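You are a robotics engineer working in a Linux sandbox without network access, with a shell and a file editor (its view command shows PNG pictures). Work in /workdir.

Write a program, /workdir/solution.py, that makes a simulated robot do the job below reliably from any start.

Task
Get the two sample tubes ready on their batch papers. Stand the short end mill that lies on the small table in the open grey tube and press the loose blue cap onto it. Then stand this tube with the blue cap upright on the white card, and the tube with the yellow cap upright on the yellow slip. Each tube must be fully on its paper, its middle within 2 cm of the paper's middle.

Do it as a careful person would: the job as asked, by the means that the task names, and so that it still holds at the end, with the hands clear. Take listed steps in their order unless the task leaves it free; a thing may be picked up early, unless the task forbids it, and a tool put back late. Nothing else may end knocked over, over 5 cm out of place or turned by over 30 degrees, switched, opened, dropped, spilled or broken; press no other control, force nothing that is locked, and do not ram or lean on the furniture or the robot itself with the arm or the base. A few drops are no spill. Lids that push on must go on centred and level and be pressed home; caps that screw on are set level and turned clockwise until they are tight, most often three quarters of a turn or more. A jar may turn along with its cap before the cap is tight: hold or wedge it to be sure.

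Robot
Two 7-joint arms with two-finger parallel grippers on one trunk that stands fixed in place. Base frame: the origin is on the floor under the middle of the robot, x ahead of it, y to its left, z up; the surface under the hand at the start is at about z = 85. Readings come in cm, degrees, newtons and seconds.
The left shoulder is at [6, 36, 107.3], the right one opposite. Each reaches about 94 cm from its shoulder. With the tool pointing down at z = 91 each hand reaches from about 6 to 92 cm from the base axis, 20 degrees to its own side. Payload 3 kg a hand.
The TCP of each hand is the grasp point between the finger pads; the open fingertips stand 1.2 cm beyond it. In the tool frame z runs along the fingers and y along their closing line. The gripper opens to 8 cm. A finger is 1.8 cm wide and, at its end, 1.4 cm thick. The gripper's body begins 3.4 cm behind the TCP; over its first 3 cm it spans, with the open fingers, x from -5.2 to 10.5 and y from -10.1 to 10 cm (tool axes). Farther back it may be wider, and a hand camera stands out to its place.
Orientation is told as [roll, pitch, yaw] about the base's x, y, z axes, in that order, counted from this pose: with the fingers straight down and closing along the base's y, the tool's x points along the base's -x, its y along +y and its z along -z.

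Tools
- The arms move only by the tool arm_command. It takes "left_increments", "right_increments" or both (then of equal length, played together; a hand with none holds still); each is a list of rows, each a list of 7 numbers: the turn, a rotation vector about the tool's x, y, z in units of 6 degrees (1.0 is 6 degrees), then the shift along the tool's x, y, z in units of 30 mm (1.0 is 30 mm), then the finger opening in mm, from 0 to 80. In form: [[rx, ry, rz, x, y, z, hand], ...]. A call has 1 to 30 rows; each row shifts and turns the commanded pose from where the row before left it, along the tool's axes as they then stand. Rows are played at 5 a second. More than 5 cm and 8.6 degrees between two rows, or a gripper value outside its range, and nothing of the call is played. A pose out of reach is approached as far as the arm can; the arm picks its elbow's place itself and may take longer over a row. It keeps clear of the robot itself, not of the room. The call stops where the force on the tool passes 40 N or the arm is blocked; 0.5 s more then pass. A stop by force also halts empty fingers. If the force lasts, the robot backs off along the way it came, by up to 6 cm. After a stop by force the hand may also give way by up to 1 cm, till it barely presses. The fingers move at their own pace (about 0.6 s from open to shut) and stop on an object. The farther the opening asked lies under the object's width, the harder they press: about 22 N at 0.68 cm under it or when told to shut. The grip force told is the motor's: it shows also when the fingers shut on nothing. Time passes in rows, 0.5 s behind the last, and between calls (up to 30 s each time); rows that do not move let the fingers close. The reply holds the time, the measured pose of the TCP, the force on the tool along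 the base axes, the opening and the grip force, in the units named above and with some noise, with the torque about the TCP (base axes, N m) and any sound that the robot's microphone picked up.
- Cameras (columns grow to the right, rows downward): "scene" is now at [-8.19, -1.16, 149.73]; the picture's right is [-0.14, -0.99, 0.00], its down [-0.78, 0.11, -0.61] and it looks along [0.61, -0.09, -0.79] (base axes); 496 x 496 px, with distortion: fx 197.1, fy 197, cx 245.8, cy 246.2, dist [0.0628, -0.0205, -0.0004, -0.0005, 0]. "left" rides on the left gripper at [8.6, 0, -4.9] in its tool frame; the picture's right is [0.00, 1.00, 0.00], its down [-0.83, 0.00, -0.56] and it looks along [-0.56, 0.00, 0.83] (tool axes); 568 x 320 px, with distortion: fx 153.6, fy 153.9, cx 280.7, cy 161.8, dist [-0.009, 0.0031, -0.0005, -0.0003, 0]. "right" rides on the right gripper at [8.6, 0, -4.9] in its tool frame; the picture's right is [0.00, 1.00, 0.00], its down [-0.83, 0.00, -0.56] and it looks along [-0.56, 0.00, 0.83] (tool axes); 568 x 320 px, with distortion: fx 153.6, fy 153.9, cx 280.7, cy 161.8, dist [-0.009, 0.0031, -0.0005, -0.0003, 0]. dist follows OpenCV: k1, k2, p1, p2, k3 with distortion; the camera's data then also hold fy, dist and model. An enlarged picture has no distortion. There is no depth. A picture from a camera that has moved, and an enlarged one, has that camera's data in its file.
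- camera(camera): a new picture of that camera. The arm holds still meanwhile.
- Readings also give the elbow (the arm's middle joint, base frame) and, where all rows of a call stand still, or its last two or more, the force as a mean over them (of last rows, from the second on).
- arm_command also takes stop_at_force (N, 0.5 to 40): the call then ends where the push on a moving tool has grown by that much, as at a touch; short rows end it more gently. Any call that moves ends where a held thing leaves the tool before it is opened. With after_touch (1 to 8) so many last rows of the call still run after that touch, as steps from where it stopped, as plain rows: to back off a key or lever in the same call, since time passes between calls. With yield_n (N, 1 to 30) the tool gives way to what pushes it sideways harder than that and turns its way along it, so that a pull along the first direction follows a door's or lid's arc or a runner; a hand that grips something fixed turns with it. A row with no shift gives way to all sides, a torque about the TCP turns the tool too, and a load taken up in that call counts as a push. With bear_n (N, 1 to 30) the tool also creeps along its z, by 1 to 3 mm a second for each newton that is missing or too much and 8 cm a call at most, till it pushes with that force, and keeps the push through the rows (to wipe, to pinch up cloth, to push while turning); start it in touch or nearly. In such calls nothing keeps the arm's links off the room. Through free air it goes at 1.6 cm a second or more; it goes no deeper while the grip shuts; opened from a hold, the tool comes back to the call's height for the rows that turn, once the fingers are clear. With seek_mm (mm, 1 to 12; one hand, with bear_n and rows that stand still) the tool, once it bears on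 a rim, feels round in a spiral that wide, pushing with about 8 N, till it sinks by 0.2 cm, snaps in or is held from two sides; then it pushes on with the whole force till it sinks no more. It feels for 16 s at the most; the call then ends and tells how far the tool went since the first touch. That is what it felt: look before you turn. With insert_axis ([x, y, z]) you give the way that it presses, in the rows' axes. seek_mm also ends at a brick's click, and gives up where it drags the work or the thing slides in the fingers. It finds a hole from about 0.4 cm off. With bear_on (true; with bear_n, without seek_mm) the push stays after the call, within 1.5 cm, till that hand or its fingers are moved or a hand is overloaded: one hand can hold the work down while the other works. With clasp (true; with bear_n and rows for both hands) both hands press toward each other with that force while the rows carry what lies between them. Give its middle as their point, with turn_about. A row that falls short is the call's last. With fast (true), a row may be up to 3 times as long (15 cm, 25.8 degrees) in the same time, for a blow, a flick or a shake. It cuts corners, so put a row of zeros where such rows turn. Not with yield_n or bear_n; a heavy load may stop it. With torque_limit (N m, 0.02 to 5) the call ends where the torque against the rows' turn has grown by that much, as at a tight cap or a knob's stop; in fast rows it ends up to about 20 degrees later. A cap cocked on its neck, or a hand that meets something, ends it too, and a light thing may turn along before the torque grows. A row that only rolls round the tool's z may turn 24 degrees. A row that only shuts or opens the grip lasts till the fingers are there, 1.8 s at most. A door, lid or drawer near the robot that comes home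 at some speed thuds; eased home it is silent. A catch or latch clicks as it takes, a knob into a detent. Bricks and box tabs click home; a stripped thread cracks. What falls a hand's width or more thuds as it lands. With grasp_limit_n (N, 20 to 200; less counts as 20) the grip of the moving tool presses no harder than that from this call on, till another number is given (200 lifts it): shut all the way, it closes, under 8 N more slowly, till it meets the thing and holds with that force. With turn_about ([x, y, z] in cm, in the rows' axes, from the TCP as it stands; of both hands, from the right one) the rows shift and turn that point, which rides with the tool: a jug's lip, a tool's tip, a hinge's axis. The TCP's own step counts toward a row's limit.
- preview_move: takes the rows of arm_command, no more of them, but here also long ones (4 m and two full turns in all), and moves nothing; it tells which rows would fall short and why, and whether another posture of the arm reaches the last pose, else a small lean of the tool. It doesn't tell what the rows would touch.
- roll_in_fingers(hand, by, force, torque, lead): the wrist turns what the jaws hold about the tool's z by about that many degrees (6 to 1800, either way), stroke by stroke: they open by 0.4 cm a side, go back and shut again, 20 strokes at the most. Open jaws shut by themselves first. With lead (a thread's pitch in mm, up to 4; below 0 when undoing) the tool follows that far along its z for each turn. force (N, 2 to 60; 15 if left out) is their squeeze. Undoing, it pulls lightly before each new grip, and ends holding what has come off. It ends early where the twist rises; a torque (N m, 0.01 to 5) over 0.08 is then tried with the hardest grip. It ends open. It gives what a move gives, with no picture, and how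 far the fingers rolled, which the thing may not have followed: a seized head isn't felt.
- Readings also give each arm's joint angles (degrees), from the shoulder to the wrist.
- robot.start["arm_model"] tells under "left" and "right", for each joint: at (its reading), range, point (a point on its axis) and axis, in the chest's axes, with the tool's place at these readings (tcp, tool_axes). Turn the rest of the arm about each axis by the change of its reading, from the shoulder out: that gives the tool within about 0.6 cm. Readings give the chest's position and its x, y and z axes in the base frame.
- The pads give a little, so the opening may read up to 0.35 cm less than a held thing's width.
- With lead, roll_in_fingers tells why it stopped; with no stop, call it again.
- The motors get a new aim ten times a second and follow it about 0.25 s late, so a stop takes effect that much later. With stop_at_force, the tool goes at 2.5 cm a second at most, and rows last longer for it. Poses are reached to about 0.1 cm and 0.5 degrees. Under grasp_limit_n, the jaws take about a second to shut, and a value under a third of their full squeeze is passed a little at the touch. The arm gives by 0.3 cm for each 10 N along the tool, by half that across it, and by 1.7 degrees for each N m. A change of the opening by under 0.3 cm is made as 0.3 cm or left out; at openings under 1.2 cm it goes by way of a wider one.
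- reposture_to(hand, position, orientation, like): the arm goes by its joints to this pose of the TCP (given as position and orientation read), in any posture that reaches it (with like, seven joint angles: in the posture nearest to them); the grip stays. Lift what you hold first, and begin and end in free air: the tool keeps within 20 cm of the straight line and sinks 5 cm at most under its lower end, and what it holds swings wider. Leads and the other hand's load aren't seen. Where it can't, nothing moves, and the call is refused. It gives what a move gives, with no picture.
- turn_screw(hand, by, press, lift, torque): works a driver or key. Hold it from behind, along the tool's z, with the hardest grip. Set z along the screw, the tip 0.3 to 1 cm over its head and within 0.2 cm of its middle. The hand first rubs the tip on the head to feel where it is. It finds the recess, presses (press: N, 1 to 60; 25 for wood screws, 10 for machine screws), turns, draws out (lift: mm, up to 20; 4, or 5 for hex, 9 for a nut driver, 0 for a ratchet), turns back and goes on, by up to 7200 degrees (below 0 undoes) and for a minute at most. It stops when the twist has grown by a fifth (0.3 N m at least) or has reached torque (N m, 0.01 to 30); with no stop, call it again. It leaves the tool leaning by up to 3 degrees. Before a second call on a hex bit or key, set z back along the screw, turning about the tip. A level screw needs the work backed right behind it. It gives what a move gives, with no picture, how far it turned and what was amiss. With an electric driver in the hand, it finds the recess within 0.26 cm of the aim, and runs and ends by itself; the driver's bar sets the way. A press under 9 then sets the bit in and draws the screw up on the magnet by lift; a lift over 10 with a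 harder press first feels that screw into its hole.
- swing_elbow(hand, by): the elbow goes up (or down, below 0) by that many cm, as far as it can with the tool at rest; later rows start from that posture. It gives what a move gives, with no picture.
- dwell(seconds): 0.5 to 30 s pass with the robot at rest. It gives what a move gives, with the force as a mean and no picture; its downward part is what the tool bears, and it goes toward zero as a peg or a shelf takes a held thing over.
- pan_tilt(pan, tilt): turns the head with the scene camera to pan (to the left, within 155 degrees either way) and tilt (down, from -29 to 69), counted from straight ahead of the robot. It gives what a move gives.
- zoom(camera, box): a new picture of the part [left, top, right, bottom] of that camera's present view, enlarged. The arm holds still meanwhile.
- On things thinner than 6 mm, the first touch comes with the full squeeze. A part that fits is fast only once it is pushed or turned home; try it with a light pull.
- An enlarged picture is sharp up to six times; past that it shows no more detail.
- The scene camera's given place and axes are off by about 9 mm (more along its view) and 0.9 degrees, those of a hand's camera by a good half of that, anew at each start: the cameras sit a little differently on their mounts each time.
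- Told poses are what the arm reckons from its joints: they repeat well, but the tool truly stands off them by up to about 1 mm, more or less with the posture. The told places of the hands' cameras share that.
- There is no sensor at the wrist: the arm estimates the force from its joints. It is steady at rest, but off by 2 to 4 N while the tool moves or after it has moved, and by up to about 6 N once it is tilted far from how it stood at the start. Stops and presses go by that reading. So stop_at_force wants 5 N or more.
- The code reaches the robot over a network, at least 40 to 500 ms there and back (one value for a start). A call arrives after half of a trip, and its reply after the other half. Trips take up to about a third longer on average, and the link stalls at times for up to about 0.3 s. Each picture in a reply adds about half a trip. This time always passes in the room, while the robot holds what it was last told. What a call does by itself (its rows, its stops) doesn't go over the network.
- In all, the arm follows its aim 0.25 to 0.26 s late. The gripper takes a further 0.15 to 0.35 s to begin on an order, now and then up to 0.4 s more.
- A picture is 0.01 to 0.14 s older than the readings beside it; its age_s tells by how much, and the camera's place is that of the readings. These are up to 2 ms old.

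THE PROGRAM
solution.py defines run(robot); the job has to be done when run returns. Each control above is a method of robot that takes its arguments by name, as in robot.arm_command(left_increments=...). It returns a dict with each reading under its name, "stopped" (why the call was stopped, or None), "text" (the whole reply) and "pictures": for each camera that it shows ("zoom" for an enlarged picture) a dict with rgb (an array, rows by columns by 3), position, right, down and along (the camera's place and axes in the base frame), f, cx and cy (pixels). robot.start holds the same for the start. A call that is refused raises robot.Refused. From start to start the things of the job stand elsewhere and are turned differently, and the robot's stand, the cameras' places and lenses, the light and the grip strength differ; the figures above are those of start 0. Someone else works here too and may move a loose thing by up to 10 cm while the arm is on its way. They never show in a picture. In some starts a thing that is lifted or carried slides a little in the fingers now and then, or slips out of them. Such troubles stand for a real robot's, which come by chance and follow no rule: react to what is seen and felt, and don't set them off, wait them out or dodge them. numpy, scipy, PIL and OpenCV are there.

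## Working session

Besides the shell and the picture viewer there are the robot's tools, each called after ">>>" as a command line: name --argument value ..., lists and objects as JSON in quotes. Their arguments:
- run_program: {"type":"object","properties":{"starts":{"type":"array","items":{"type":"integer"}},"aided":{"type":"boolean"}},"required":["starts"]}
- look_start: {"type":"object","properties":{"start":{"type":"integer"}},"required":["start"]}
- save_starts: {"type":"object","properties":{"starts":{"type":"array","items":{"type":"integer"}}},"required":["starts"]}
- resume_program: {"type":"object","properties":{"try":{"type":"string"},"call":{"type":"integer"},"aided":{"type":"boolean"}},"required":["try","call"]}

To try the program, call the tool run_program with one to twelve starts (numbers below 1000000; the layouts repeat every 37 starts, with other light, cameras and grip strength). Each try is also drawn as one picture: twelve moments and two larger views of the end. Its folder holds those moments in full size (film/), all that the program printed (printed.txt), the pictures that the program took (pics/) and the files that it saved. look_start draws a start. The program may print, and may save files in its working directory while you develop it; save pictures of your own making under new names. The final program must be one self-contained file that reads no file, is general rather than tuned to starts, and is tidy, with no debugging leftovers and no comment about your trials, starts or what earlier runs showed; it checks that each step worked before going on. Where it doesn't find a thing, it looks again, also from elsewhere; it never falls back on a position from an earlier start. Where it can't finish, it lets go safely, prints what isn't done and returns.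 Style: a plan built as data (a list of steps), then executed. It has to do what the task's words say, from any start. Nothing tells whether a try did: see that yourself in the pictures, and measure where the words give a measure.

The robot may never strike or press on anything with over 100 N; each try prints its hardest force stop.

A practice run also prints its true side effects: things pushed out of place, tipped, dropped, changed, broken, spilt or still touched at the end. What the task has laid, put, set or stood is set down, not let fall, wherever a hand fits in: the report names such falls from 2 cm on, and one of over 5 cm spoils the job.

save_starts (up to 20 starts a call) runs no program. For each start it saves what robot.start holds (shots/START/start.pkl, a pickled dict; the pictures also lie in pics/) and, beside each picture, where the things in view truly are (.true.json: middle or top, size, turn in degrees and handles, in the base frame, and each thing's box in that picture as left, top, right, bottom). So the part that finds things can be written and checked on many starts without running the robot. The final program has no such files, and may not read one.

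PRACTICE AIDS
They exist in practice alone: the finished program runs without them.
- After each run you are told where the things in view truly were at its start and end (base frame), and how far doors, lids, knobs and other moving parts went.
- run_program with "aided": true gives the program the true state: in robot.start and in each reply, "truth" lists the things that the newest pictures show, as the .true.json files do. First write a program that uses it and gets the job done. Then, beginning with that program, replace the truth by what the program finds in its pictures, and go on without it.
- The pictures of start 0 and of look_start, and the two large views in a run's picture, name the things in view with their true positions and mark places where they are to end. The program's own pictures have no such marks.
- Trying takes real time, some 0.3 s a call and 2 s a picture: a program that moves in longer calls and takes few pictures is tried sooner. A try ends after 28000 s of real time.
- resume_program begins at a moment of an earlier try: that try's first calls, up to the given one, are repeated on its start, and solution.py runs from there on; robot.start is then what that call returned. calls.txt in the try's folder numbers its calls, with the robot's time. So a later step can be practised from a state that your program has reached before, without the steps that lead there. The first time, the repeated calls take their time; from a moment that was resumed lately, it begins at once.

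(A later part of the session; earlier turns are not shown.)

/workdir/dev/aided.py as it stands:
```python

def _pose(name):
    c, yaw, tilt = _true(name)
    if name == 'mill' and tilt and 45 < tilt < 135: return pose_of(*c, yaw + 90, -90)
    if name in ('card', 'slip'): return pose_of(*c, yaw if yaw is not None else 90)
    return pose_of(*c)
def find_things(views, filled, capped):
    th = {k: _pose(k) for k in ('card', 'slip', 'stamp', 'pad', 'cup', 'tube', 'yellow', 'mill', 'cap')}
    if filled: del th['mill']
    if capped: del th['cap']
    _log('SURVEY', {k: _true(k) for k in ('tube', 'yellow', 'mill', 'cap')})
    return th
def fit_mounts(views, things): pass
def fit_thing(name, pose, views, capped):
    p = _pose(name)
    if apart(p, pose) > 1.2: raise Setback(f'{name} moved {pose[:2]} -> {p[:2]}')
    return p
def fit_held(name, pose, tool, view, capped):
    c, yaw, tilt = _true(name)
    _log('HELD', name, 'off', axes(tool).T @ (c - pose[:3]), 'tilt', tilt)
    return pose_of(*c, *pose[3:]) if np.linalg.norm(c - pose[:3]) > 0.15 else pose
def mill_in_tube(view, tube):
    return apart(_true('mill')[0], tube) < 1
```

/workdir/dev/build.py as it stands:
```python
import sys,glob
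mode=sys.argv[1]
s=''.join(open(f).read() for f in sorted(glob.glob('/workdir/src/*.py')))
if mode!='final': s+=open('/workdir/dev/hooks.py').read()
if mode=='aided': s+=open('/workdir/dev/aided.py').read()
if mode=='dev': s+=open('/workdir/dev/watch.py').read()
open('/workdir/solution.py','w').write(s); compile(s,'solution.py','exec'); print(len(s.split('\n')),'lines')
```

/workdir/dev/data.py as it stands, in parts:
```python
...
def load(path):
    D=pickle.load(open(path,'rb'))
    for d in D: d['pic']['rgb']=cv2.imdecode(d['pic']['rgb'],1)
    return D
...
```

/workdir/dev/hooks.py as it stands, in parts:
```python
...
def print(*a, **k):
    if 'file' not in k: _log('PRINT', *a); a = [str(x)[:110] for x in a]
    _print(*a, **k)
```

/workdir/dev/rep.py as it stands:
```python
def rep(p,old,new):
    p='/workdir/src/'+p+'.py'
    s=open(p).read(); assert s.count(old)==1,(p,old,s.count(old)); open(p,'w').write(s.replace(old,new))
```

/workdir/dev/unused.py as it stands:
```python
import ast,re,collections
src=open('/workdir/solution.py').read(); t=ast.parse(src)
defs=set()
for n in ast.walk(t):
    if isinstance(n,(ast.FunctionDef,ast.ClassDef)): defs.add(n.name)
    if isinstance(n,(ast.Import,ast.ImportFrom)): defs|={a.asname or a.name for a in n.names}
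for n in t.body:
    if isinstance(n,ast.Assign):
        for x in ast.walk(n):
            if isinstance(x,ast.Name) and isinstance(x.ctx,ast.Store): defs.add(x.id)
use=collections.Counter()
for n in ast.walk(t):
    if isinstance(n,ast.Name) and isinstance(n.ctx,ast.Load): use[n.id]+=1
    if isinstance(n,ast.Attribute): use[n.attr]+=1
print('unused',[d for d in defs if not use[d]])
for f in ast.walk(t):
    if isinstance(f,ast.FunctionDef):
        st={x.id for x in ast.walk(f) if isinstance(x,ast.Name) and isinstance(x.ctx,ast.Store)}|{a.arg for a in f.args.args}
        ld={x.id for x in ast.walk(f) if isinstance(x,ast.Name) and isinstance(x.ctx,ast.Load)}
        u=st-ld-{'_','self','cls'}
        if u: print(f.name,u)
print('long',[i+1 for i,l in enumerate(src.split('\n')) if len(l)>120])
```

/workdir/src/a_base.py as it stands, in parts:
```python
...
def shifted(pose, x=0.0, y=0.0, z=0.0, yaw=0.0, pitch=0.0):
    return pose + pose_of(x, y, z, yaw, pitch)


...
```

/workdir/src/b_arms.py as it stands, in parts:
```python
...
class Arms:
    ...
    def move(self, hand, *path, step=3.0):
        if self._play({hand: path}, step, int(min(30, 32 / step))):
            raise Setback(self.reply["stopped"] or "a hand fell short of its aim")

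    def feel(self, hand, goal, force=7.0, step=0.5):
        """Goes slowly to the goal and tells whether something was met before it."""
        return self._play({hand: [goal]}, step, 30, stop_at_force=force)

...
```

```bash
cd /workdir && for s in 114 130; do echo == $s; grep -E "press" runs/019_start$s/log.txt | grep -v two_sides | sed 's/close_tube.//' | dev/sq 175; done
```

```text
== 114
[179 235.6] press_cap r [51.76 -30.2 117.88] [0. -0. 62.] F [-0.8, 1.3, 0.4] w 7.96 0.1 e-36 
[180 237.2] press_cap r [45.18 -32.91 119.08] [0. 0. 28.] F [-0.8, 0.5, 1.3] w 7.96 0.1 e-36 
[181 238.8] press_cap r [40.04 -35.07 120.05] [0. -0. 0.] F [-1.3, 0.8, 0.1] w 7.96 0.1 e-34 
[182 239.6] press_cap r [40.06 -35.06 120.05] [0. -0. 0.] F [-1.2, 0.8, 0.0] w 7.96 0.1 e-34 
[192 251.9] press_cap l [60.03 2.78 99.86] [0. 0. -45.] F [-0.6, -0.2, 1.5] w 0.0 27.6 e31 
[193 253.3] press_cap l [59.97 2.9 97.92] [0. 0. -45.] F [-0.7, 0.1, 1.2] w 0.0 27.6 e31 
[194 257.7] press_cap l [60.05 2.9 96.06] [0. 0. -45.] F [-0.5, -0.7, 1.7] w 0.0 27.4 e30 ["row 19: touch] 
[195 258.8] press_cap/press l [60.07 2.88 96.05] [0. -0. -45.] F [-0.7, -0.6, 4.8] w 0.0 27.7 e30 tube[60.1 2.7 89.7]t0
[196 260.0] press_cap/press l [60.08 2.89 96.03] [0. -0. -45.] F [-0.9, -0.5, 10.2] w 0.0 27.9 e30 
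[197 261.0] press_cap/press l [60.06 2.87 96.01] [0. -0. -45.] F [-0.6, -0.3, 13.3] w 0.0 27.7 e30 
[198 262.1] press_cap/press l [60.09 2.84 95.99] [0. -0. -45.] F [-1.2, 0.5, 16.6] w 0.0 28.0 e30 
[199 263.3] press_cap/press l [60.1 2.86 95.91] [0. -0. -45.] F [-1.6, 0.7, 17.2] w 0.0 27.9 e30 ['heard: snap'] mill[60.2 2.7 89.8]t0 cap[60.1 2.7 94.]t0
[200 265.1] press_cap/press l [60.06 2.87 95.94] [0. -0. -45.] F [-0.2, 0.4, 2.8] w 0.0 27.5 e30 
[201 266.3] press_cap/withdraw l [60.04 2.91 98.75] [0. 0. -45.] F [-0.2, 0.9, 0.5] w 0.0 27.0 e31 
== 130
[117 187.1] put_cap_on/press r [68.84 -24.16 94.72] [-0. -0. 45.] F [-0.9, -0.1, 6.3] w 3.16 44.1 e-32 ['stops so far: 1, the hardest at 40 N'] cap[68.8 -24.2 94.1]t0
[118 188.5] put_cap_on/press r [68.87 -24.13 94.71] [-0. -0. 45.] F [-1.2, -0.7, 9.9] w 3.16 43.9 e-32 ['stops so far: 1, the hardest at 40 N'] 
[119 189.8] put_cap_on/press r [68.89 -24.11 94.7] [-0. -0. 45.] F [-1.1, -0.9, 12.9] w 3.16 44.7 e-32 ['stops so far: 1, the hardest at 40 N'] 
[120 191.2] put_cap_on/press r [69. -24.1 94.7] [-0. -1. 45.] F [-2.0, -0.5, 16.2] w 3.16 43.6 e-32 ['stops so far: 1, the hardest at 40 N'] mill[68.9 -24.2 89.8]t0 cap[69. -2
[121 192.7] put_cap_on/press r [68.97 -24.17 94.61] [-0. -0. 45.] F [-2.8, -1.2, 18.3] w 3.16 44.1 e-32 ['heard: snap', 'stops so far: 1, the hardest at 40 N'] tube[68.9 -24.2
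[122 194.9] put_cap_on/press r [68.77 -24.14 94.62] [-0. -0. 45.] F [-0.4, -0.7, 1.3] w 3.16 44.9 e-32 ['stops so far: 1, the hardest at 40 N'] mill[68.7 -24.2 89.8]t0 cap[68.
[135 215.0] press_cap l [50.41 23.34 117.87] [0. -0. -62.] F [-1.2, -1.2, 0.2] w 8.0 0.3 e39 ['stops so far: 1, the hardest at 40 N'] 
[136 216.9] press_cap l [44.65 29.83 119.08] [-0. -0. -28.] F [0.4, -0.7, -1.5] w 8.0 0.0 e42 ['stops so far: 1, the hardest at 40 N'] 
[138 219.9] press_cap l [40.05 35.06 120.03] [-0. -0. -0.] F [-0.2, -1.7, 0.3] w 8.0 0.0 e41 ['stops so far: 1, the hardest at 40 N'] 
[139 220.9] press_cap l [40.08 35.04 119.97] [-0. 0. -0.] F [0.2, -1.8, -0.5] w 8.0 0.0 e41 ['stops so far: 1, the hardest at 40 N'] 
[149 238.1] press_cap r [68.79 -24.23 99.84] [-0. 0. 45.] F [0.0, -1.0, 0.7] w 0.0 34.2 e-34 ['stops so far: 1, the hardest at 40 N'] 
[150 239.7] press_cap r [68.79 -24.17 97.91] [-0. 0. 45.] F [0.8, -1.8, 1.7] w 0.0 34.1 e-34 ['stops so far: 1, the hardest at 40 N'] 
[151 244.7] press_cap r [68.78 -24.13 95.91] [-0. 0. 45.] F [-0.3, -0.5, 2.0] w 0.0 33.7 e-34 ['stops so far: 1, the hardest at 40 N', "row 20: touch] 
[152 246.1] press_cap/press r [68.78 -24.12 95.9] [-0. 0. 45.] F [-0.1, -0.4, 5.1] w 0.0 33.9 e-34 ['stops so far: 1, the hardest at 40 N'] 
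[153 247.6] press_cap/press r [68.79 -24.12 95.89] [0. -0. 45.] F [-1.0, -1.0, 10.5] w 0.0 33.8 e-34 ['stops so far: 1, the hardest at 40 N'] 
[154 248.8] press_cap/press r [68.8 -24.1 95.89] [0. -0. 45.] F [-1.2, -1.2, 14.0] w 0.0 33.8 e-34 ['stops so far: 1, the hardest at 40 N'] mill[68.8 -24.1 89.8]t0
[155 250.2] press_cap/press r [68.86 -24.08 95.91] [-0. -0. 45.] F [-2.0, -1.4, 17.4] w 0.0 33.7 e-34 ['stops so far: 1, the hardest at 40 N'] cap[68.9 -24.2 94.]t0
[156 251.7] press_cap/press r [68.86 -24.08 95.91] [-0. -1. 45.] F [-1.8, -1.3, 20.7] w 0.0 34.1 e-34 ['stops so far: 1, the hardest at 40 N'] 
[157 253.1] press_cap/press r [68.9 -24.1 95.9] [-0. -1. 45.] F [-1.9, -0.6, 24.0] w 0.0 34.4 e-34 ['stops so far: 1, the hardest at 40 N'] 
[158 254.6] press_cap/press r [68.92 -24.09 95.88] [-0. -1. 45.] F [-2.2, -0.8, 27.2] w 0.0 33.9 e-34 ['stops so far: 1, the hardest at 40 N'] 
[159 255.8] press_cap/press r [68.96 -24.09 95.87] [-0. -1. 45.] F [-2.9, -0.8, 30.6] w 0.0 33.8 e-34 ['stops so far: 1, the hardest at 40 N'] 
[160 258.5] press_cap/press r [68.81 -24.1 95.94] [0. -0. 45.] F [1.1, 0.2, 5.1] w 0.0 34.1 e-34 ['stops so far: 1, the hardest at 40 N'] mill[68.8 -24.1 89.8]t1 tube[68.9 -24
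[161 259.9] press_cap/withdraw r [68.71 -24.2 98.71] [-0. 0. 45.] F [0.5, -1.5, 0.8] w 0.0 34.3 e-34 ['stops so far: 1, the hardest at 40 N'] mill[68.9 -24.1 89.8]t0 tube[68.9
```

```bash
cd /workdir && n=$(grep -n "hardest" runs/019_start130/log.txt | head -1 | cut -d: -f1); sed -n "$((n-12)),$((n+8))p" runs/019_start130/log.txt | sed "s/'stops so far[^']*'/S/" | dev/sq 215
```

```text
[91 141.8] close_tube/put_cap_on/take/examine_from_two_sides:cap r [56.67 -32.27 109.66] [0. 0. 28.] F [-0.4, -0.9, 0.4] w 7.99 0.1 e-37 
[92 143.6] close_tube/put_cap_on/take/examine_from_two_sides:cap r [57.57 -29.06 105.53] [-0. -0. -6.] F [0.7, 0.2, 1.7] w 7.99 0.2 e-36 
[93 145.5] close_tube/put_cap_on/take/examine_from_two_sides:cap r [58.46 -25.88 101.48] [-0. 0. -40.] F [-0.3, 0.3, 0.9] w 7.99 0.1 e-34 
[94 147.3] close_tube/put_cap_on/take/examine_from_two_sides:cap r [59.02 -23.92 98.95] [-0. 0. -60.] F [-0.4, 0.1, 0.2] w 7.99 0.0 e-33 
[95 147.3] FIT examine:cap sup 1.00 moved [-0.08 0.02 0. 0. 0.] err [-0.03 0.12 0.] tilt 0
[96 149.7] close_tube/put_cap_on/take/examine_from_two_sides:cap r [59.07 -23.93 98.96] [0. 0. 12.] F [-0.3, 0.2, 0.6] w 7.99 0.1 e-33 
[97 151.1] close_tube/put_cap_on/take/examine_from_two_sides:cap r [59.07 -23.97 98.91] [-0. -0. 30.] F [0.7, 0.0, 0.7] w 7.99 0.1 e-33 
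[98 151.1] FIT examine:cap sup 1.00 moved [-0.09 -0.05 0. 0. 0.] err [-0.11 0.07 0.] tilt 0
[98 151.1] TWO cap err [0.01 0.07 0.] tilt 0
[99 153.4] close_tube/put_cap_on/take:cap r [58.97 -23.96 98.92] [-0. -0. 30.] F [0.9, 0.1, 0.9] w 4.99 0.2 e-34 
[100 159.3] close_tube/put_cap_on/take:cap r [58.94 -23.89 87.45] [-0. -0. 30.] F [-1.0, 0.5, 0.7] w 4.99 0.0 e-31 
[101 160.5] close_tube/put_cap_on/take/just_over_table r [58.93 -23.98 86.84] [0. -0. 30.] F [0.5, 0.1, 0.7] w 4.99 0.0 e-31 
[102 162.6] close_tube/put_cap_on/take/just_over_table r [58.91 -23.91 86.22] [0. -0. 30.] F [-0.4, -0.6, 0.9] w 4.99 0.2 e-31 [S, 'row 7: the force on the tool passed its limit at 40 N (the readings are from after 
[103 163.8] close_tube/put_cap_on/take:cap r [59.02 -23.91 86.33] [-0. -0. 30.] F [-0.5, -0.7, 0.7] w 4.99 0.0 e-31 [S] 
[104 166.0] close_tube/put_cap_on/take:cap r [59.01 -23.9 86.32] [-0. -0. 30.] F [-0.5, -0.7, 0.7] w 3.16 44.2 e-31 [S] 
[105 167.8] close_tube/put_cap_on/take:cap r [58.93 -23.99 87.57] [-0. -0. 30.] F [-0.1, -0.8, 0.1] w 3.16 43.7 e-31 [S] cap[58.9 -24. 87.]t0
[106 170.7] close_tube/put_cap_on r [68.8 -24.23 99.01] [0. 0. 45.] F [-0.5, -0.3, 0.9] w 3.16 43.8 e-32 [S] cap[68.8 -24.3 98.4]t0
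[107 172.6] close_tube/put_cap_on/examine_from_two_sides:tube r [68.8 -24.26 99.09] [0. 0. -26.] F [-0.5, -0.2, 0.0] w 3.16 43.9 e-31 [S] cap[68.7 -24.3 98.5]t0
[108 174.1] close_tube/put_cap_on/examine_from_two_sides:tube r [68.85 -24.31 99.09] [0. 0. -45.] F [0.2, -0.1, 1.2] w 3.16 43.8 e-30 [S] 
[109 174.1] FIT examine:tube sup 0.90 moved [-0.05 0.1 0. 0. 0.] err [-0.05 0.16 0.] tilt 0
[110 176.5] close_tube/put_cap_on/examine_from_two_sides:tube r [68.82 -24.29 99.05] [-0. 0. 26.] F [1.0, 0.3, 1.6] w 3.16 44.0 e-32 [S] cap[68.8 -24.4 98.4]t0
```

```bash
cd /workdir && python3 - <<'EOF'
import sys; sys.path.insert(0,'dev')
from rep import rep
rep('e_job','''        self.arms.move(hand, shifted(grasp, z=0.5))
        if not self.arms.feel(hand, shifted(grasp, z=-0.8), force=5.0, step=0.15):
''','''        self.arms.move(hand, shifted(grasp, z=0.4), step=0.4)
        if not self.arms.feel(hand, shifted(grasp, z=-0.8), force=5.0, step=0.07):
''')
EOF
python3 dev/build.py dev
```

```text
1466 lines
```

>>> resume_program --try "013_start0" --call 221 --aided true

```text
start 0: the program ran to its end; ended at 771 s after 260 calls; force stops 0; side effects: none; picture: runs/020_start0/film.png
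truly, at the start (base frame, cm): short sample mill middle [56.5, 7.0, 85.5], turned 90.0 degrees; tube top [58.2, 11.5, 85.4], turned 72.0 degrees; short tool tube middle [58.2, 11.5, 89.7], turned 72.0 degrees; batch card middle [68.0, -24.0, 85.0], turned 90.0 degrees; short tool tube middle [39.5, 19.4, 89.7], turned 55.0 degrees; spent batch slip middle [66.0, 20.0, 85.0], its own corners [[69.8, 13.7, 85.0], [69.8, 26.3, 85.0], [62.2, 26.3, 85.0], [62.2, 13.6, 85.0]], 100% lying open; tube cap middle [39.5, 19.4, 94.0], turned 55.0 degrees; rubber stamp middle [50.0, -27.0, 88.9], turned 90.0 degrees; tube cap middle [54.0, -14.0, 85.7], turned 90.0 degrees; ink pad middle [33.0, -22.0, 85.8], turned 90.0 degrees; emergency stop middle [64.7, -62.0, 113.0], slid to -0.0 (shut 0.0, open 0.8); sample cup middle [30.0, 0.0, 88.0], turned 90.0 degrees
truly, at the end (base frame, cm): tube top [68.0, -24.0, 85.4], turned 72.0 degrees; short tool tube middle [68.0, -24.0, 89.7], turned 72.0 degrees; batch card middle [68.0, -24.0, 85.0], turned 90.0 degrees; short tool tube middle [66.0, 20.1, 89.7], turned 54.0 degrees; spent batch slip middle [66.0, 20.0, 85.0], its own corners [[69.8, 13.7, 85.0], [69.8, 26.4, 85.0], [62.2, 26.4, 85.0], [62.2, 13.7, 85.0]], 100% lying open; tube cap middle [66.0, 20.1, 94.0], turned 54.0 degrees; tube cap middle [68.0, -24.0, 94.1], turned 133.0 degrees; rubber stamp middle [50.0, -27.0, 88.9], turned 90.0 degrees; ink pad middle [33.0, -22.0, 85.8], turned 90.0 degrees
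truly, parts that move: emergency stop slides from 0 (shut) to 8 (open) mm: -0 at the start, -0 to -0 on the way, -0 at the end
all steps done
```

```bash
cd /workdir && grep -E "SURVEY|turn_cap r|turn_cap l|turn_cap/let_go" runs/020_start0/log.txt | sed 's/table.*yellow/yellow/; s/close_tube.//' | dev/sq 170 | head -30; grep -o "mill\[[^]]*\]t[0-9]*" runs/020_start0/log.txt | tail -1
```

```text
[37 403.3] SURVEY mill yellow[39.9 19.4 0.]0.62 tube[51.1 0. 0.]0.59 cap[59.9 -20.8 0.]0.91 mill[49.5 -31.5 100.]0.21
[71 458.6] SURVEY mill yellow[39.9 19.4 0.]0.62 tube[51.1 0. 0.]0.63 cap[63. -12. 0.]0.90 mill[47.8 -23.2 160.]0.21
[90 497.9] turn_cap r [63. -11.9 89.08] [0. 38. -60.] F [-1.8, 3.7, -0.5] w 3.17 22.5 e-34 cap[62.7 -11.3 88.8]t108
[91 499.5] turn_cap r [63.02 -11.92 87.56] [0. 51. -60.] F [-0.6, 3.2, 2.9] w 3.17 21.6 e-36 cap[62.6 -11.2 87.4]t96
[92 502.1] turn_cap r [63.04 -11.91 86.81] [0. 51. -60.] F [-0.3, 3.0, 3.2] w 3.17 22.3 e-36 ["row 9: touch] cap[62.7 -11.2 86.7]t96
[93 503.6] turn_cap/let_go r [62.96 -11.9 86.8] [0. 51. -60.] F [-0.7, 3.3, 2.5] w 4.97 0.1 e-36 cap[63.4 -10.9 86.6]t90
[104 517.6] SURVEY mill yellow[39.9 19.4 0.]0.63 tube[51.1 0. 0.]0.61 cap[63.7 -10.9 -60.6]0.66 mill[47.5 -23.8 170.]0.22
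[124 559.3] turn_cap r [63.59 -10.67 89.11] [0. 38. -60.] F [-1.9, 1.3, 0.8] w 3.17 22.6 e-34 cap[63.7 -10.8 89.1]t19
[125 560.9] turn_cap r [63.61 -10.75 87.53] [-0. 51. -60.] F [-1.1, 2.6, -0.2] w 3.17 22.4 e-37 cap[63.7 -10.9 87.5]t6
[126 563.7] turn_cap r [63.59 -10.69 86.43] [-0. 51. -60.] F [-1.0, 3.0, 1.0] w 3.17 22.4 e-37 ["row 10: touch] cap[63.7 -10.8 86.4]t6
[127 565.3] turn_cap/let_go r [63.59 -10.69 86.43] [-0. 51. -60.] F [-1.0, 3.0, 0.6] w 4.97 0.0 e-37 cap[63.5 -10.6 85.7]t0
[138 579.1] SURVEY mill yellow[39.9 19.4 0.]0.62 tube[51.1 0. 0.]0.62 cap[63.6 -10.7 0.]0.90 mill[47.5 -23.8 170.]0.22
[187 654.9] SURVEY cap yellow[39.9 19.4 0.]0.63 tube[51.4 -0.1 0.]0.66 cap[60.2 -0.2 0.]0.17 mill[49.5 -31.5 100.]0.20
[223 712.9] SURVEY cap yellow[39.9 19.4 0.]0.62 tube[68. -24.1 0.]0.52 cap[72.2 -21. 0.]0.23 mill[47.8 -23.2 160.]0.21
[258 769.0] SURVEY cap yellow[66.2 19.9 0.]0.46 tube[68. -24.1 0.]0.51 cap[72.2 -21. 0.]0.23 mill[52.8 -30.5 170.]0.21
mill[ 68.  -24.   89.9]t0
```

```bash
cd /workdir && python3 dev/build.py final && python3 dev/unused.py && cp solution.py dev/final_v1.py
```

```text
1344 lines
unused ['__init__']
long []
```

>>> run_program --starts '[20,21,22,23,24,25,26]'

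```text
start 20: the program ran to its end; ended at 330 s after 226 calls; force stops 0; side effects: none; picture: runs/021_start20/film.png
truly, at the start (base frame, cm): short sample mill middle [53.5, -7.0, 85.5], turned -90.0 degrees; tube top [72.9, -2.1, 85.4], turned 118.0 degrees; short tool tube middle [72.9, -2.1, 89.7], turned 118.0 degrees; batch card middle [42.0, 24.0, 85.0], turned -90.0 degrees; short tool tube middle [79.6, -33.2, 89.7], turned 132.0 degrees; spent batch slip middle [44.0, -20.0, 85.0], its own corners [[40.2, -13.7, 85.0], [40.2, -26.4, 85.0], [47.8, -26.4, 85.0], [47.8, -13.7, 85.0]], 100% lying open; rubber stamp middle [60.0, 27.0, 88.9], turned -90.0 degrees; tube cap middle [56.0, 14.0, 85.7], turned -90.0 degrees; ink pad middle [77.0, 22.0, 85.8], turned -90.0 degrees; tube cap middle [79.6, -33.2, 94.0], turned 132.0 degrees; sample cup middle [80.0, 0.0, 88.0], turned -90.0 degrees; emergency stop middle [45.3, 62.0, 113.0], slid to -0.0 (shut 0.0, open 0.8)
truly, at the end (base frame, cm): short sample mill middle [42.1, 23.7, 89.9], turned -115.0 degrees; tube top [42.0, 23.8, 85.4], turned 118.0 degrees; short tool tube middle [42.0, 23.8, 89.7], turned 118.0 degrees; batch card middle [42.0, 24.0, 85.0], turned -90.0 degrees; short tool tube middle [44.0, -20.0, 89.7], turned 132.0 degrees; spent batch slip middle [44.0, -20.0, 85.0], its own corners [[40.2, -13.7, 85.0], [40.2, -26.3, 85.0], [47.8, -26.4, 85.0], [47.8, -13.7, 85.0]], 100% lying open; tube cap middle [44.0, -20.0, 94.0], turned 132.0 degrees; tube cap middle [42.0, 23.8, 94.1], turned 149.0 degrees; rubber stamp middle [60.0, 27.0, 88.9], turned -90.0 degrees; emergency stop middle [45.3, 62.0, 113.0], slid to -0.0 (shut 0.0, open 0.8); ink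 pad middle [77.0, 22.0, 85.8], turned -90.0 degrees; park key middle [47.7, 66.0, 105.0], slid to -0.0 (shut 0.0, open 0.4)
truly, parts that move: emergency stop slides from 0 (shut) to 8 (open) mm: -0 at the start, -0 to -0 on the way, -0 at the end; park key slides from 0 (shut) to 4 (open) mm: -0 at the start, -0 to -0 on the way, -0 at the end; clamp switch turns from 0 (shut) to 60 (open) degrees: 0 at the start, 0 to 0 on the way, 0 at the end; reference key slides from 0 (shut) to 4 (open) mm: -0 at the start, -0 to -0 on the way, -0 at the end
setback: the fingers did not close on the mill
all steps done

start 21: the program ran to its end; ended at 405 s after 266 calls; force stops 0; side effects: none; picture: runs/021_start21/film.png
truly, at the start (base frame, cm): short sample mill middle [56.5, 7.0, 85.5], turned 90.0 degrees; tube top [53.1, -5.4, 85.4], turned 94.0 degrees; short tool tube middle [53.1, -5.4, 89.7], turned 94.0 degrees; batch card middle [68.0, -24.0, 85.0], turned 90.0 degrees; short tool tube middle [38.3, 6.5, 89.7], turned 179.0 degrees; spent batch slip middle [66.0, 20.0, 85.0], its own corners [[69.8, 13.7, 85.0], [69.8, 26.3, 85.0], [62.2, 26.3, 85.0], [62.2, 13.6, 85.0]], 100% lying open; rubber stamp middle [50.0, -27.0, 88.9], turned 90.0 degrees; tube cap middle [54.0, -14.0, 85.7], turned 90.0 degrees; ink pad middle [33.0, -22.0, 85.8], turned 90.0 degrees; tube cap middle [38.3, 6.5, 94.0], turned 179.0 degrees; emergency stop middle [64.7, -62.0, 113.0], slid to -0.0 (shut 0.0, open 0.8); sample cup middle [30.0, 0.0, 88.0], turned 90.0 degrees
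truly, at the end (base frame, cm): short sample mill middle [67.9, -23.9, 89.9], turned -47.0 degrees; tube top [68.0, -24.0, 85.4], turned 95.0 degrees; short tool tube middle [68.0, -24.0, 89.7], turned 95.0 degrees; batch card middle [68.0, -24.0, 85.0], turned 90.0 degrees; short tool tube middle [66.4, 20.0, 89.8], turned -180.0 degrees; spent batch slip middle [65.9, 20.0, 85.0], its own corners [[69.7, 13.7, 85.0], [69.7, 26.4, 85.0], [62.1, 26.4, 85.0], [62.1, 13.7, 85.0]], 100% lying open; tube cap middle [66.3, 20.1, 94.0], turned -179.0 degrees; tube cap middle [68.0, -24.0, 94.1], turned 130.0 degrees; rubber stamp middle [50.0, -27.0, 88.9], turned 90.0 degrees; ink pad middle [33.0, -22.0, 85.8], turned 90.0 degrees
truly, parts that move: emergency stop slides from 0 (shut) to 8 (open) mm: -0 at the start, -0 to -0 on the way, -0 at the end; clamp switch turns from 0 (shut) to 60 (open) degrees: 0 at the start, 0 to 0 on the way, 0 at the end
setback: the fingers did not close on the mill
all steps done

start 22: the program ran to its end; ended at 377 s after 278 calls; force stops 0; side effects: none; picture: runs/021_start22/film.png
truly, at the start (base frame, cm): short sample mill middle [53.5, -7.0, 85.5], turned -90.0 degrees; tube top [67.0, 9.6, 85.4], turned 94.0 degrees; short tool tube middle [67.0, 9.6, 89.7], turned 94.0 degrees; batch card middle [42.0, 24.0, 85.0], turned -90.0 degrees; short tool tube middle [59.9, -23.4, 89.7], turned 177.0 degrees; spent batch slip middle [44.0, -20.0, 85.0], its own corners [[40.2, -13.7, 85.0], [40.2, -26.4, 85.0], [47.8, -26.4, 85.0], [47.8, -13.7, 85.0]], 100% lying open; tube cap middle [59.9, -23.4, 94.0], turned 177.0 degrees; rubber stamp middle [60.0, 27.0, 88.9], turned -90.0 degrees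; tube cap middle [56.0, 14.0, 85.7], turned -90.0 degrees; ink pad middle [77.0, 22.0, 85.8], turned -90.0 degrees; emergency stop middle [45.3, 62.0, 113.0], slid to -0.0 (shut 0.0, open 0.8); park key middle [47.7, 66.0, 105.0], slid to -0.0 (shut 0.0, open 0.4); clamp switch middle [47.4, 66.5, 95.0], turned to 0.0 degrees (shut 0.0, open 60.0)
truly, at the end (base frame, cm): short sample mill middle [41.9, 23.9, 89.9], turned 99.0 degrees; tube top [41.9, 24.0, 85.4], turned 94.0 degrees; short tool tube middle [41.9, 24.0, 89.7], turned 94.0 degrees; batch card middle [42.0, 24.0, 85.0], turned -90.0 degrees; short tool tube middle [43.9, -20.0, 89.7], turned 177.0 degrees; spent batch slip middle [44.0, -20.0, 85.0], its own corners [[40.2, -13.7, 85.0], [40.2, -26.4, 85.0], [47.8, -26.4, 85.0], [47.8, -13.7, 85.0]], 100% lying open; tube cap middle [43.9, -20.0, 94.0], turned 177.0 degrees; tube cap middle [41.9, 24.0, 94.1], turned 0.0 degrees; rubber stamp middle [60.0, 27.0, 88.9], turned -90.0 degrees; emergency stop middle [45.3, 62.0, 113.0], slid to -0.0 (shut 0.0, open 0.8); ink pad middle [77.0, 22.0, 85.8], turned -90.0 degrees; park key middle [47.7, 66.0, 105.0], slid to -0.0 (shut 0.0, open 0.4)
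truly, parts that move: emergency stop slides from 0 (shut) to 8 (open) mm: -0 at the start, -0 to -0 on the way, -0 at the end; park key slides from 0 (shut) to 4 (open) mm: -0 at the start, -0 to -0 on the way, -0 at the end; clamp switch turns from 0 (shut) to 60 (open) degrees: 0 at the start, 0 to 0 on the way, 0 at the end; reference key slides from 0 (shut) to 4 (open) mm: -0 at the start, -0 to -0 on the way, -0 at the end
setback: the fingers did not close on the mill
all steps done

start 23: the program ran to its end; ended at 325 s after 242 calls; force stops 0; side effects: none; picture: runs/021_start23/film.png
truly, at the start (base frame, cm): short sample mill middle [56.4, 2.0, 85.5], turned 90.0 degrees; tube top [48.2, -21.1, 85.4], turned -28.0 degrees; short tool tube middle [48.2, -21.1, 89.7], turned -28.0 degrees; batch card middle [68.0, -29.0, 85.0], turned 90.0 degrees; short tool tube middle [41.9, 26.0, 89.7], turned 133.0 degrees; spent batch slip middle [66.0, 15.0, 85.0], its own corners [[69.8, 8.7, 85.0], [69.8, 21.4, 85.0], [62.2, 21.4, 85.0], [62.2, 8.7, 85.0]], 100% lying open; rubber stamp middle [50.0, -32.0, 88.9], turned 90.0 degrees; tube cap middle [54.0, -19.0, 85.7], turned 90.0 degrees; tube cap middle [41.9, 26.0, 94.0], turned 133.0 degrees; ink pad middle [33.0, -27.0, 85.8], turned 90.0 degrees
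truly, at the end (base frame, cm): short sample mill middle [67.9, -29.0, 89.9], turned -14.0 degrees; tube top [67.9, -28.9, 85.4], turned -28.0 degrees; short tool tube middle [67.9, -28.9, 89.7], turned -28.0 degrees; batch card middle [68.0, -29.0, 85.0], turned 90.0 degrees; short tool tube middle [66.1, 14.9, 89.7], turned 133.0 degrees; spent batch slip middle [66.0, 15.0, 85.0], its own corners [[69.8, 8.7, 85.0], [69.8, 21.4, 85.0], [62.2, 21.4, 85.0], [62.2, 8.7, 85.0]], 100% lying open; tube cap middle [66.1, 14.9, 94.0], turned 133.0 degrees; tube cap middle [67.9, -28.9, 94.1], turned 30.0 degrees; rubber stamp middle [50.0, -32.0, 88.9], turned 90.0 degrees; ink pad middle [33.0, -27.0, 85.8], turned 90.0 degrees
all steps done

start 24: the program ran to its end; ended at 300 s after 198 calls; force stops 0; side effects: none; picture: runs/021_start24/film.png
truly, at the start (base frame, cm): short sample mill middle [56.4, 2.0, 85.5], turned 90.0 degrees; tube top [44.4, -2.7, 85.4], turned -161.0 degrees; short tool tube middle [44.4, -2.7, 89.7], turned -161.0 degrees; batch card middle [68.0, -29.0, 85.0], turned 90.0 degrees; short tool tube middle [60.1, 19.5, 89.7], turned -175.0 degrees; spent batch slip middle [66.0, 15.0, 85.0], its own corners [[69.8, 8.7, 85.0], [69.8, 21.4, 85.0], [62.2, 21.4, 85.0], [62.2, 8.7, 85.0]], 100% lying open; tube cap middle [60.1, 19.5, 94.0], turned -175.0 degrees; rubber stamp middle [50.0, -32.0, 88.9], turned 90.0 degrees; tube cap middle [54.0, -19.0, 85.7], turned 90.0 degrees; ink pad middle [33.0, -27.0, 85.8], turned 90.0 degrees; sample cup middle [30.0, -5.0, 88.0], turned 90.0 degrees
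truly, at the end (base frame, cm): short sample mill middle [68.0, -28.9, 89.9], turned -3.0 degrees; tube top [68.1, -29.0, 85.4], turned -161.0 degrees; short tool tube middle [68.1, -29.0, 89.7], turned -161.0 degrees; batch card middle [68.0, -29.0, 85.0], turned 90.0 degrees; short tool tube middle [65.8, 15.0, 89.7], turned -174.0 degrees; spent batch slip middle [66.0, 15.0, 85.0], its own corners [[69.8, 8.7, 85.0], [69.8, 21.4, 85.0], [62.2, 21.4, 85.0], [62.2, 8.7, 85.0]], 100% lying open; tube cap middle [65.8, 15.0, 94.0], turned -174.0 degrees; rubber stamp middle [50.0, -32.0, 88.9], turned 90.0 degrees; tube cap middle [68.1, -29.0, 94.1], turned 135.0 degrees; ink pad middle [33.0, -27.0, 85.8], turned 90.0 degrees
all steps done

start 25: the program ran to its end; ended at 423 s after 276 calls; force stops 0; side effects: none; picture: runs/021_start25/film.png
truly, at the start (base frame, cm): short sample mill middle [53.5, -7.0, 85.5], turned -90.0 degrees; tube top [49.8, -12.6, 85.4], turned -165.0 degrees; short tool tube middle [49.8, -12.6, 89.7], turned -165.0 degrees; batch card middle [42.0, 24.0, 85.0], turned -90.0 degrees; short tool tube middle [80.7, -12.2, 89.7], turned 127.0 degrees; spent batch slip middle [44.0, -20.0, 85.0], its own corners [[40.2, -13.7, 85.0], [40.2, -26.4, 85.0], [47.8, -26.4, 85.0], [47.8, -13.7, 85.0]], 100% lying open; rubber stamp middle [60.0, 27.0, 88.9], turned -90.0 degrees; tube cap middle [56.0, 14.0, 85.7], turned -90.0 degrees; ink pad middle [77.0, 22.0, 85.8], turned -90.0 degrees; tube cap middle [80.7, -12.2, 94.0], turned 127.0 degrees; sample cup middle [80.0, 0.0, 88.0], turned -90.0 degrees
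truly, at the end (base frame, cm): short sample mill middle [42.2, 24.1, 89.9], turned -135.0 degrees; tube top [42.1, 24.1, 85.4], turned -165.0 degrees; short tool tube middle [42.1, 24.1, 89.7], turned -165.0 degrees; batch card middle [42.0, 24.0, 85.0], turned -90.0 degrees; short tool tube middle [44.0, -20.0, 89.7], turned 125.0 degrees; spent batch slip middle [44.0, -20.0, 85.0], its own corners [[40.2, -13.7, 85.0], [40.2, -26.4, 85.0], [47.8, -26.4, 85.0], [47.8, -13.7, 85.0]], 100% lying open; tube cap middle [44.0, -20.0, 94.0], turned 125.0 degrees; tube cap middle [42.1, 24.1, 94.1], turned 150.0 degrees; rubber stamp middle [60.0, 27.0, 88.9], turned -90.0 degrees; emergency stop middle [45.3, 62.0, 113.0], slid to -0.0 (shut 0.0, open 0.8); ink pad middle [77.0, 22.0, 85.8], turned -90.0 degrees; park key middle [47.7, 66.0, 105.0], slid to -0.0 (shut 0.0, open 0.4)
truly, parts that move: clamp switch turns from 0 (shut) to 60 (open) degrees: 0 at the start, 0 to 0 on the way, 0 at the end; park key slides from 0 (shut) to 4 (open) mm: -0 at the start, -0 to -0 on the way, -0 at the end; reference key slides from 0 (shut) to 4 (open) mm: -0 at the start, -0 to -0 on the way, -0 at the end; emergency stop slides from 0 (shut) to 8 (open) mm: -0 at the start, -0 to -0 on the way, -0 at the end
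setback: stopped in row 6 (right hand): the held thing left the tool; the commanded pose is now the measured one
all steps done

start 26: the program ran to its end; ended at 362 s after 226 calls; force stops 0; side effects: none; picture: runs/021_start26/film.png
truly, at the start (base frame, cm): short sample mill middle [66.4, 7.0, 85.5], turned 90.0 degrees; tube top [56.6, 6.0, 85.4], turned -138.0 degrees; short tool tube middle [56.6, 6.0, 89.7], turned -138.0 degrees; batch card middle [78.0, -24.0, 85.0], turned 90.0 degrees; short tool tube middle [34.1, 15.8, 89.7], turned -43.0 degrees; spent batch slip middle [76.0, 20.0, 85.0], its own corners [[79.8, 13.7, 85.0], [79.8, 26.4, 85.0], [72.2, 26.4, 85.0], [72.2, 13.7, 85.0]], 100% lying open; tube cap middle [34.1, 15.8, 94.0], turned -43.0 degrees; rubber stamp middle [60.0, -27.0, 88.9], turned 90.0 degrees; tube cap middle [64.0, -14.0, 85.7], turned 90.0 degrees; ink pad middle [43.0, -22.0, 85.8], turned 90.0 degrees; sample cup middle [40.0, 0.0, 88.0], turned 90.0 degrees
truly, at the end (base frame, cm): short sample mill middle [78.1, -23.7, 89.9], turned -116.0 degrees; tube top [78.0, -23.8, 85.4], turned -139.0 degrees; short tool tube middle [78.0, -23.8, 89.7], turned -139.0 degrees; batch card middle [78.0, -24.0, 85.0], turned 90.0 degrees; short tool tube middle [76.1, 20.1, 89.7], turned -44.0 degrees; spent batch slip middle [76.0, 20.1, 85.0], its own corners [[79.8, 13.7, 85.0], [79.8, 26.4, 85.0], [72.2, 26.4, 85.0], [72.2, 13.7, 85.0]], 100% lying open; rubber stamp middle [60.0, -27.0, 88.9], turned 90.0 degrees; tube cap middle [76.1, 20.1, 94.0], turned -44.0 degrees; tube cap middle [78.0, -23.8, 94.1], turned 134.0 degrees; ink pad middle [43.0, -22.0, 85.8], turned 90.0 degrees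; sample cup middle [40.0, 0.0, 88.0], turned 90.0 degrees
setback: the fingers did not close on the mill
all steps done
```

```bash
cd /workdir; ls runs/021_start20 runs/021_start20/film; ls runs/021_start20/pics | head -60 | tr '\n' ' '; sed -n 44,62p runs/021_start20/calls.txt | cut -c1-200
```

```text
runs/021_start20:
calls.txt
film
film.png
pics
printed.txt
solution.py

runs/021_start20/film:
00_0s.png
01_17s.png
02_35s.png
03_59s.png
04_74s.png
05_100s.png
06_121s.png
07_152s.png
08_180s.png
09_224s.png
10_268s.png
11_330s.png
000_left.json 000_left.png 000_right.json 000_right.png 000_scene.json 000_scene.png 002_scene.json 002_scene.png 008_zoom.json 008_zoom.png 009_zoom.json 009_zoom.png 010_zoom.json 010_zoom.png 011_zoom.json 011_zoom.png 016_zoom.json 016_zoom.png 017_zoom.json 017_zoom.png 023_zoom.json 023_zoom.png 024_zoom.json 024_zoom.png 030_zoom.json 030_zoom.png 031_zoom.json 031_zoom.png 039_zoom.json 039_zoom.png 040_zoom.json 040_zoom.png 041_zoom.json 041_zoom.png 042_zoom.json 042_zoom.png 054_zoom.json 054_zoom.png 055_zoom.json 055_zoom.png 071_zoom.json 071_zoom.png 072_zoom.json 072_zoom.png 073_zoom.json 073_zoom.png 075_zoom.json 075_zoom.png 085_zoom.json 085_zoom.png 086_zoom.json 086_zoom.png 099_zoom.json 099_zoom.png 100_zoom.json 100_zoom.png 102_zoom.json 102_zoom.png 103_zoom.json 103_zoom.png 44 50.2 s arm_command
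45 51.1 s arm_command
46 51.3 s zoom
47 51.7 s zoom
48 52.8 s arm_command
49 58.5 s arm_command
50 59.8 s arm_command
51 62.6 s arm_command
52 63.7 s arm_command
53 65.1 s arm_command
54 66.6 s arm_command
55 68.9 s arm_command
56 70.6 s arm_command
57 72.2 s arm_command
58 73.3 s arm_command
59 73.5 s zoom
60 73.8 s zoom
61 74.0 s zoom
62 74.2 s zoom
```

```bash
cd /workdir && cat > solution.py <<'EOF'
def run(robot):
    s = robot.start
    r = robot.camera(camera="scene")
    for h in ("left", "right"):
        print(h, s.get(h + "_position"), s.get(h + "_width"))
    print([(t["name"], t["centre"]) for t in r.get("truth") or [] if "mill" in t["name"]])
EOF
for s in 21 22 26; do python3 - <<EOF
L=[l.split() for l in open('runs/021_start$s/calls.txt')]
print($s,[(l[0],l[1],l[3][:4]) for l in L[38:100] if l[3]!='arm_command'][:22])
EOF
done
```

```text
21 [('40', '48.7', 'swin'), ('44', '53.4', 'prev'), ('48', '60.0', 'zoom'), ('51', '65.5', 'zoom'), ('55', '70.8', 'zoom'), ('57', '75.5', 'zoom'), ('63', '84.2', 'zoom'), ('70', '93.9', 'zoom'), ('71', '94.3', 'zoom'), ('72', '94.7', 'zoom'), ('73', '95.1', 'zoom'), ('78', '104.1', 'prev'), ('83', '110.8', 'zoom'), ('84', '111.3', 'zoom'), ('96', '136.3', 'swin'), ('98', '139.1', 'swin'), ('100', '140.4', 'zoom')]
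22 [('41', '41.5', 'prev'), ('44', '45.1', 'zoom'), ('47', '49.9', 'zoom'), ('51', '55.0', 'zoom'), ('53', '61.7', 'zoom'), ('59', '69.1', 'zoom'), ('66', '77.6', 'zoom'), ('67', '77.8', 'zoom'), ('68', '77.9', 'zoom'), ('69', '78.1', 'zoom'), ('74', '86.3', 'prev'), ('79', '92.0', 'zoom'), ('80', '92.3', 'zoom'), ('92', '113.8', 'zoom'), ('93', '114.0', 'zoom'), ('94', '114.1', 'zoom'), ('95', '114.2', 'zoom'), ('99', '120.9', 'prev')]
26 [('41', '50.9', 'prev'), ('46', '57.7', 'zoom'), ('47', '58.4', 'zoom'), ('61', '85.8', 'zoom'), ('62', '86.2', 'zoom'), ('63', '86.6', 'zoom'), ('64', '87.1', 'zoom'), ('68', '94.8', 'prev'), ('73', '101.8', 'zoom'), ('74', '102.4', 'zoom'), ('85', '128.5', 'zoom'), ('86', '129.0', 'zoom'), ('88', '132.4', 'zoom'), ('89', '132.8', 'zoom')]
```

>>> resume_program --try "021_start20" --call 53 --aided true

```text
start 20: the program ran to its end; ended at 65 s after 1 calls; force stops 0; side effects: none; picture: runs/022_start20/film.png
truly, at the start (base frame, cm): short sample mill middle [53.5, -7.0, 85.5], turned -90.0 degrees; tube top [72.9, -2.1, 85.4], turned 118.0 degrees; short tool tube middle [72.9, -2.1, 89.7], turned 118.0 degrees; batch card middle [42.0, 24.0, 85.0], turned -90.0 degrees; short tool tube middle [79.6, -33.2, 89.7], turned 132.0 degrees; spent batch slip middle [44.0, -20.0, 85.0], its own corners [[40.2, -13.7, 85.0], [40.2, -26.4, 85.0], [47.8, -26.4, 85.0], [47.8, -13.7, 85.0]], 100% lying open; rubber stamp middle [60.0, 27.0, 88.9], turned -90.0 degrees; tube cap middle [56.0, 14.0, 85.7], turned -90.0 degrees; ink pad middle [77.0, 22.0, 85.8], turned -90.0 degrees; tube cap middle [79.6, -33.2, 94.0], turned 132.0 degrees; sample cup middle [80.0, 0.0, 88.0], turned -90.0 degrees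; emergency stop middle [45.3, 62.0, 113.0], slid to -0.0 (shut 0.0, open 0.8)
truly, at the end (base frame, cm): short sample mill middle [47.6, -11.5, 85.5], turned -91.0 degrees; tube top [72.9, -2.1, 85.4], turned 118.0 degrees; short tool tube middle [72.9, -2.1, 89.7], turned 118.0 degrees; batch card middle [42.0, 24.0, 85.0], turned -90.0 degrees; short tool tube middle [79.6, -33.2, 89.7], turned 132.0 degrees; spent batch slip middle [44.0, -20.0, 85.0], its own corners [[40.2, -13.7, 85.0], [40.2, -26.4, 85.0], [47.8, -26.4, 85.0], [47.8, -13.7, 85.0]], 100% lying open; tube cap middle [56.0, 14.0, 85.7], turned -90.0 degrees; emergency stop middle [45.3, 62.0, 113.0], slid to -0.0 (shut 0.0, open 0.8); sample cup middle [80.0, 0.0, 88.0], turned -90.0 degrees; park key middle [47.7, 66.0, 105.0], slid to -0.0 (shut 0.0, open 0.4); rubber stamp middle [60.0, 27.0, 88.9], turned -90.0 degrees; ink pad middle [77.0, 22.0, 85.8], turned -90.0 degrees; tube cap middle [79.6, -33.2, 94.0], turned 132.0 degrees; clamp switch middle [47.4, 66.5, 95.0], turned to 0.0 degrees (shut 0.0, open 60.0); reference key middle [47.7, 72.5, 105.0], slid to -0.0 (shut 0.0, open 0.4)
truly, parts that move: emergency stop slides from 0 (shut) to 8 (open) mm: -0 at the start, -0 to -0 on the way, -0 at the end; park key slides from 0 (shut) to 4 (open) mm: -0 at the start, -0 to -0 on the way, -0 at the end; clamp switch turns from 0 (shut) to 60 (open) degrees: 0 at the start, 0 to 0 on the way, 0 at the end; reference key slides from 0 (shut) to 4 (open) mm: -0 at the start, -0 to -0 on the way, -0 at the end
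left [40.03, 34.97, 120.0] 8.0
right [49.58, -6.94, 86.26] 0.0
[('short sample mill', [47.6, -11.5, 85.5])]
```

```bash
cd /workdir && cp dev/final_v1.py solution.py && python3 - <<'EOF'
import json,glob,numpy as np
for s,first in ((20,46),(21,83),(22,79),(26,46)):
    L=[l.split() for l in open(f'runs/021_start{s}/calls.txt')]
    zooms=[int(l[0]) for l in L if l[3]=='zoom']
    files=sorted(glob.glob(f'runs/021_start{s}/pics/*_zoom.json'))
    assert len(files)==len(zooms),(len(files),len(zooms))
    i=zooms.index(first)
    print(s,[(zooms[k],np.round(json.load(open(files[k]))['position'],1).tolist()) for k in range(i,i+17) if json.load(open(files[k]))['position'][2]<110][:7])
EOF
```

```text
20 [(46, [41.0, -7.2, 103.8]), (47, [41.0, -7.2, 103.8]), (70, [35.1, -11.3, 103.8]), (71, [35.1, -11.3, 103.8]), (109, [48.5, 18.0, 103.9])]
21 [(83, [69.2, 7.6, 103.8]), (84, [69.2, 7.6, 103.8]), (113, [68.5, 6.6, 103.9]), (114, [68.5, 6.6, 103.9]), (158, [49.8, -6.4, 103.8])]
22 [(79, [40.9, -7.1, 103.8]), (80, [40.9, -7.1, 103.8]), (103, [49.9, -8.3, 103.7]), (104, [49.9, -8.3, 103.7]), (141, [51.4, 21.3, 103.9])]
26 [(46, [79.0, 7.2, 104.0]), (47, [79.0, 7.2, 104.0]), (73, [79.3, 4.0, 103.9]), (74, [79.3, 4.0, 103.9]), (115, [59.7, -6.6, 103.8])]
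```

```bash
cd /workdir && sed -n 84,94p runs/021_start21/calls.txt | tr '\n' ';'; cat > solution.py <<'EOF'
def run(robot):
    s = robot.start
    r = robot.camera(camera="scene")
    for h in ("left", "right"):
        print(h, s.get(h + "_position"), s.get(h + "_width"))
    print([(t["name"], t["centre"]) for t in r.get("truth") or [] if "mill" in t["name"]])
EOF
```

```text
84 111.3 s zoom;85 113.1 s arm_command;86 118.8 s arm_command;87 120.2 s arm_command;88 123.3 s arm_command;89 124.4 s arm_command;90 126.0 s arm_command;91 127.5 s arm_command;92 129.9 s arm_command;93 131.7 s arm_command;94 133.5 s arm_command;
```

>>> resume_program --try "021_start21" --call 91 --aided true

```text
start 21: the program ran to its end; ended at 128 s after 1 calls; force stops 0; side effects: none; picture: runs/023_start21/film.png
truly, at the start (base frame, cm): short sample mill middle [56.5, 7.0, 85.5], turned 90.0 degrees; tube top [53.1, -5.4, 85.4], turned 94.0 degrees; short tool tube middle [53.1, -5.4, 89.7], turned 94.0 degrees; batch card middle [68.0, -24.0, 85.0], turned 90.0 degrees; short tool tube middle [38.3, 6.5, 89.7], turned 179.0 degrees; spent batch slip middle [66.0, 20.0, 85.0], its own corners [[69.8, 13.7, 85.0], [69.8, 26.3, 85.0], [62.2, 26.3, 85.0], [62.2, 13.6, 85.0]], 100% lying open; rubber stamp middle [50.0, -27.0, 88.9], turned 90.0 degrees; tube cap middle [54.0, -14.0, 85.7], turned 90.0 degrees; ink pad middle [33.0, -22.0, 85.8], turned 90.0 degrees; tube cap middle [38.3, 6.5, 94.0], turned 179.0 degrees; emergency stop middle [64.7, -62.0, 113.0], slid to -0.0 (shut 0.0, open 0.8); sample cup middle [30.0, 0.0, 88.0], turned 90.0 degrees
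truly, at the end (base frame, cm): short sample mill middle [58.0, -0.8, 85.5], turned 124.0 degrees; tube top [48.0, -0.1, 85.4], turned 95.0 degrees; short tool tube middle [48.0, -0.1, 89.7], turned 95.0 degrees; batch card middle [68.0, -24.0, 85.0], turned 90.0 degrees; short tool tube middle [38.3, 6.5, 89.7], turned 179.0 degrees; spent batch slip middle [66.0, 20.0, 85.0], its own corners [[69.8, 13.7, 85.0], [69.8, 26.3, 85.0], [62.2, 26.3, 85.0], [62.2, 13.6, 85.0]], 100% lying open; tube cap middle [54.0, -14.0, 85.7], turned 90.0 degrees; tube cap middle [38.3, 6.5, 94.0], turned 179.0 degrees; sample cup middle [30.0, 0.0, 88.0], turned 90.0 degrees; rubber stamp middle [50.0, -27.0, 88.9], turned 90.0 degrees; ink pad middle [33.0, -22.0, 85.8], turned 90.0 degrees; bottle cap middle [36.0, -68.0, 98.0], turned 90.0 degrees; bath concentrate bottle middle [36.0, -68.0, 91.7], turned 90.0 degrees
truly, parts that move: emergency stop slides from 0 (shut) to 8 (open) mm: -0 at the start, -0 to -0 on the way, -0 at the end
left [60.4, 7.05, 86.2] 2.99
right [40.06, -35.02, 120.0] 8.0
[('short sample mill', [58.0, -0.8, 85.5])]
```

```bash
cd /workdir && cp dev/final_v1.py solution.py && cmp solution.py runs/021_start21/solution.py && echo same
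```

```text
same
```

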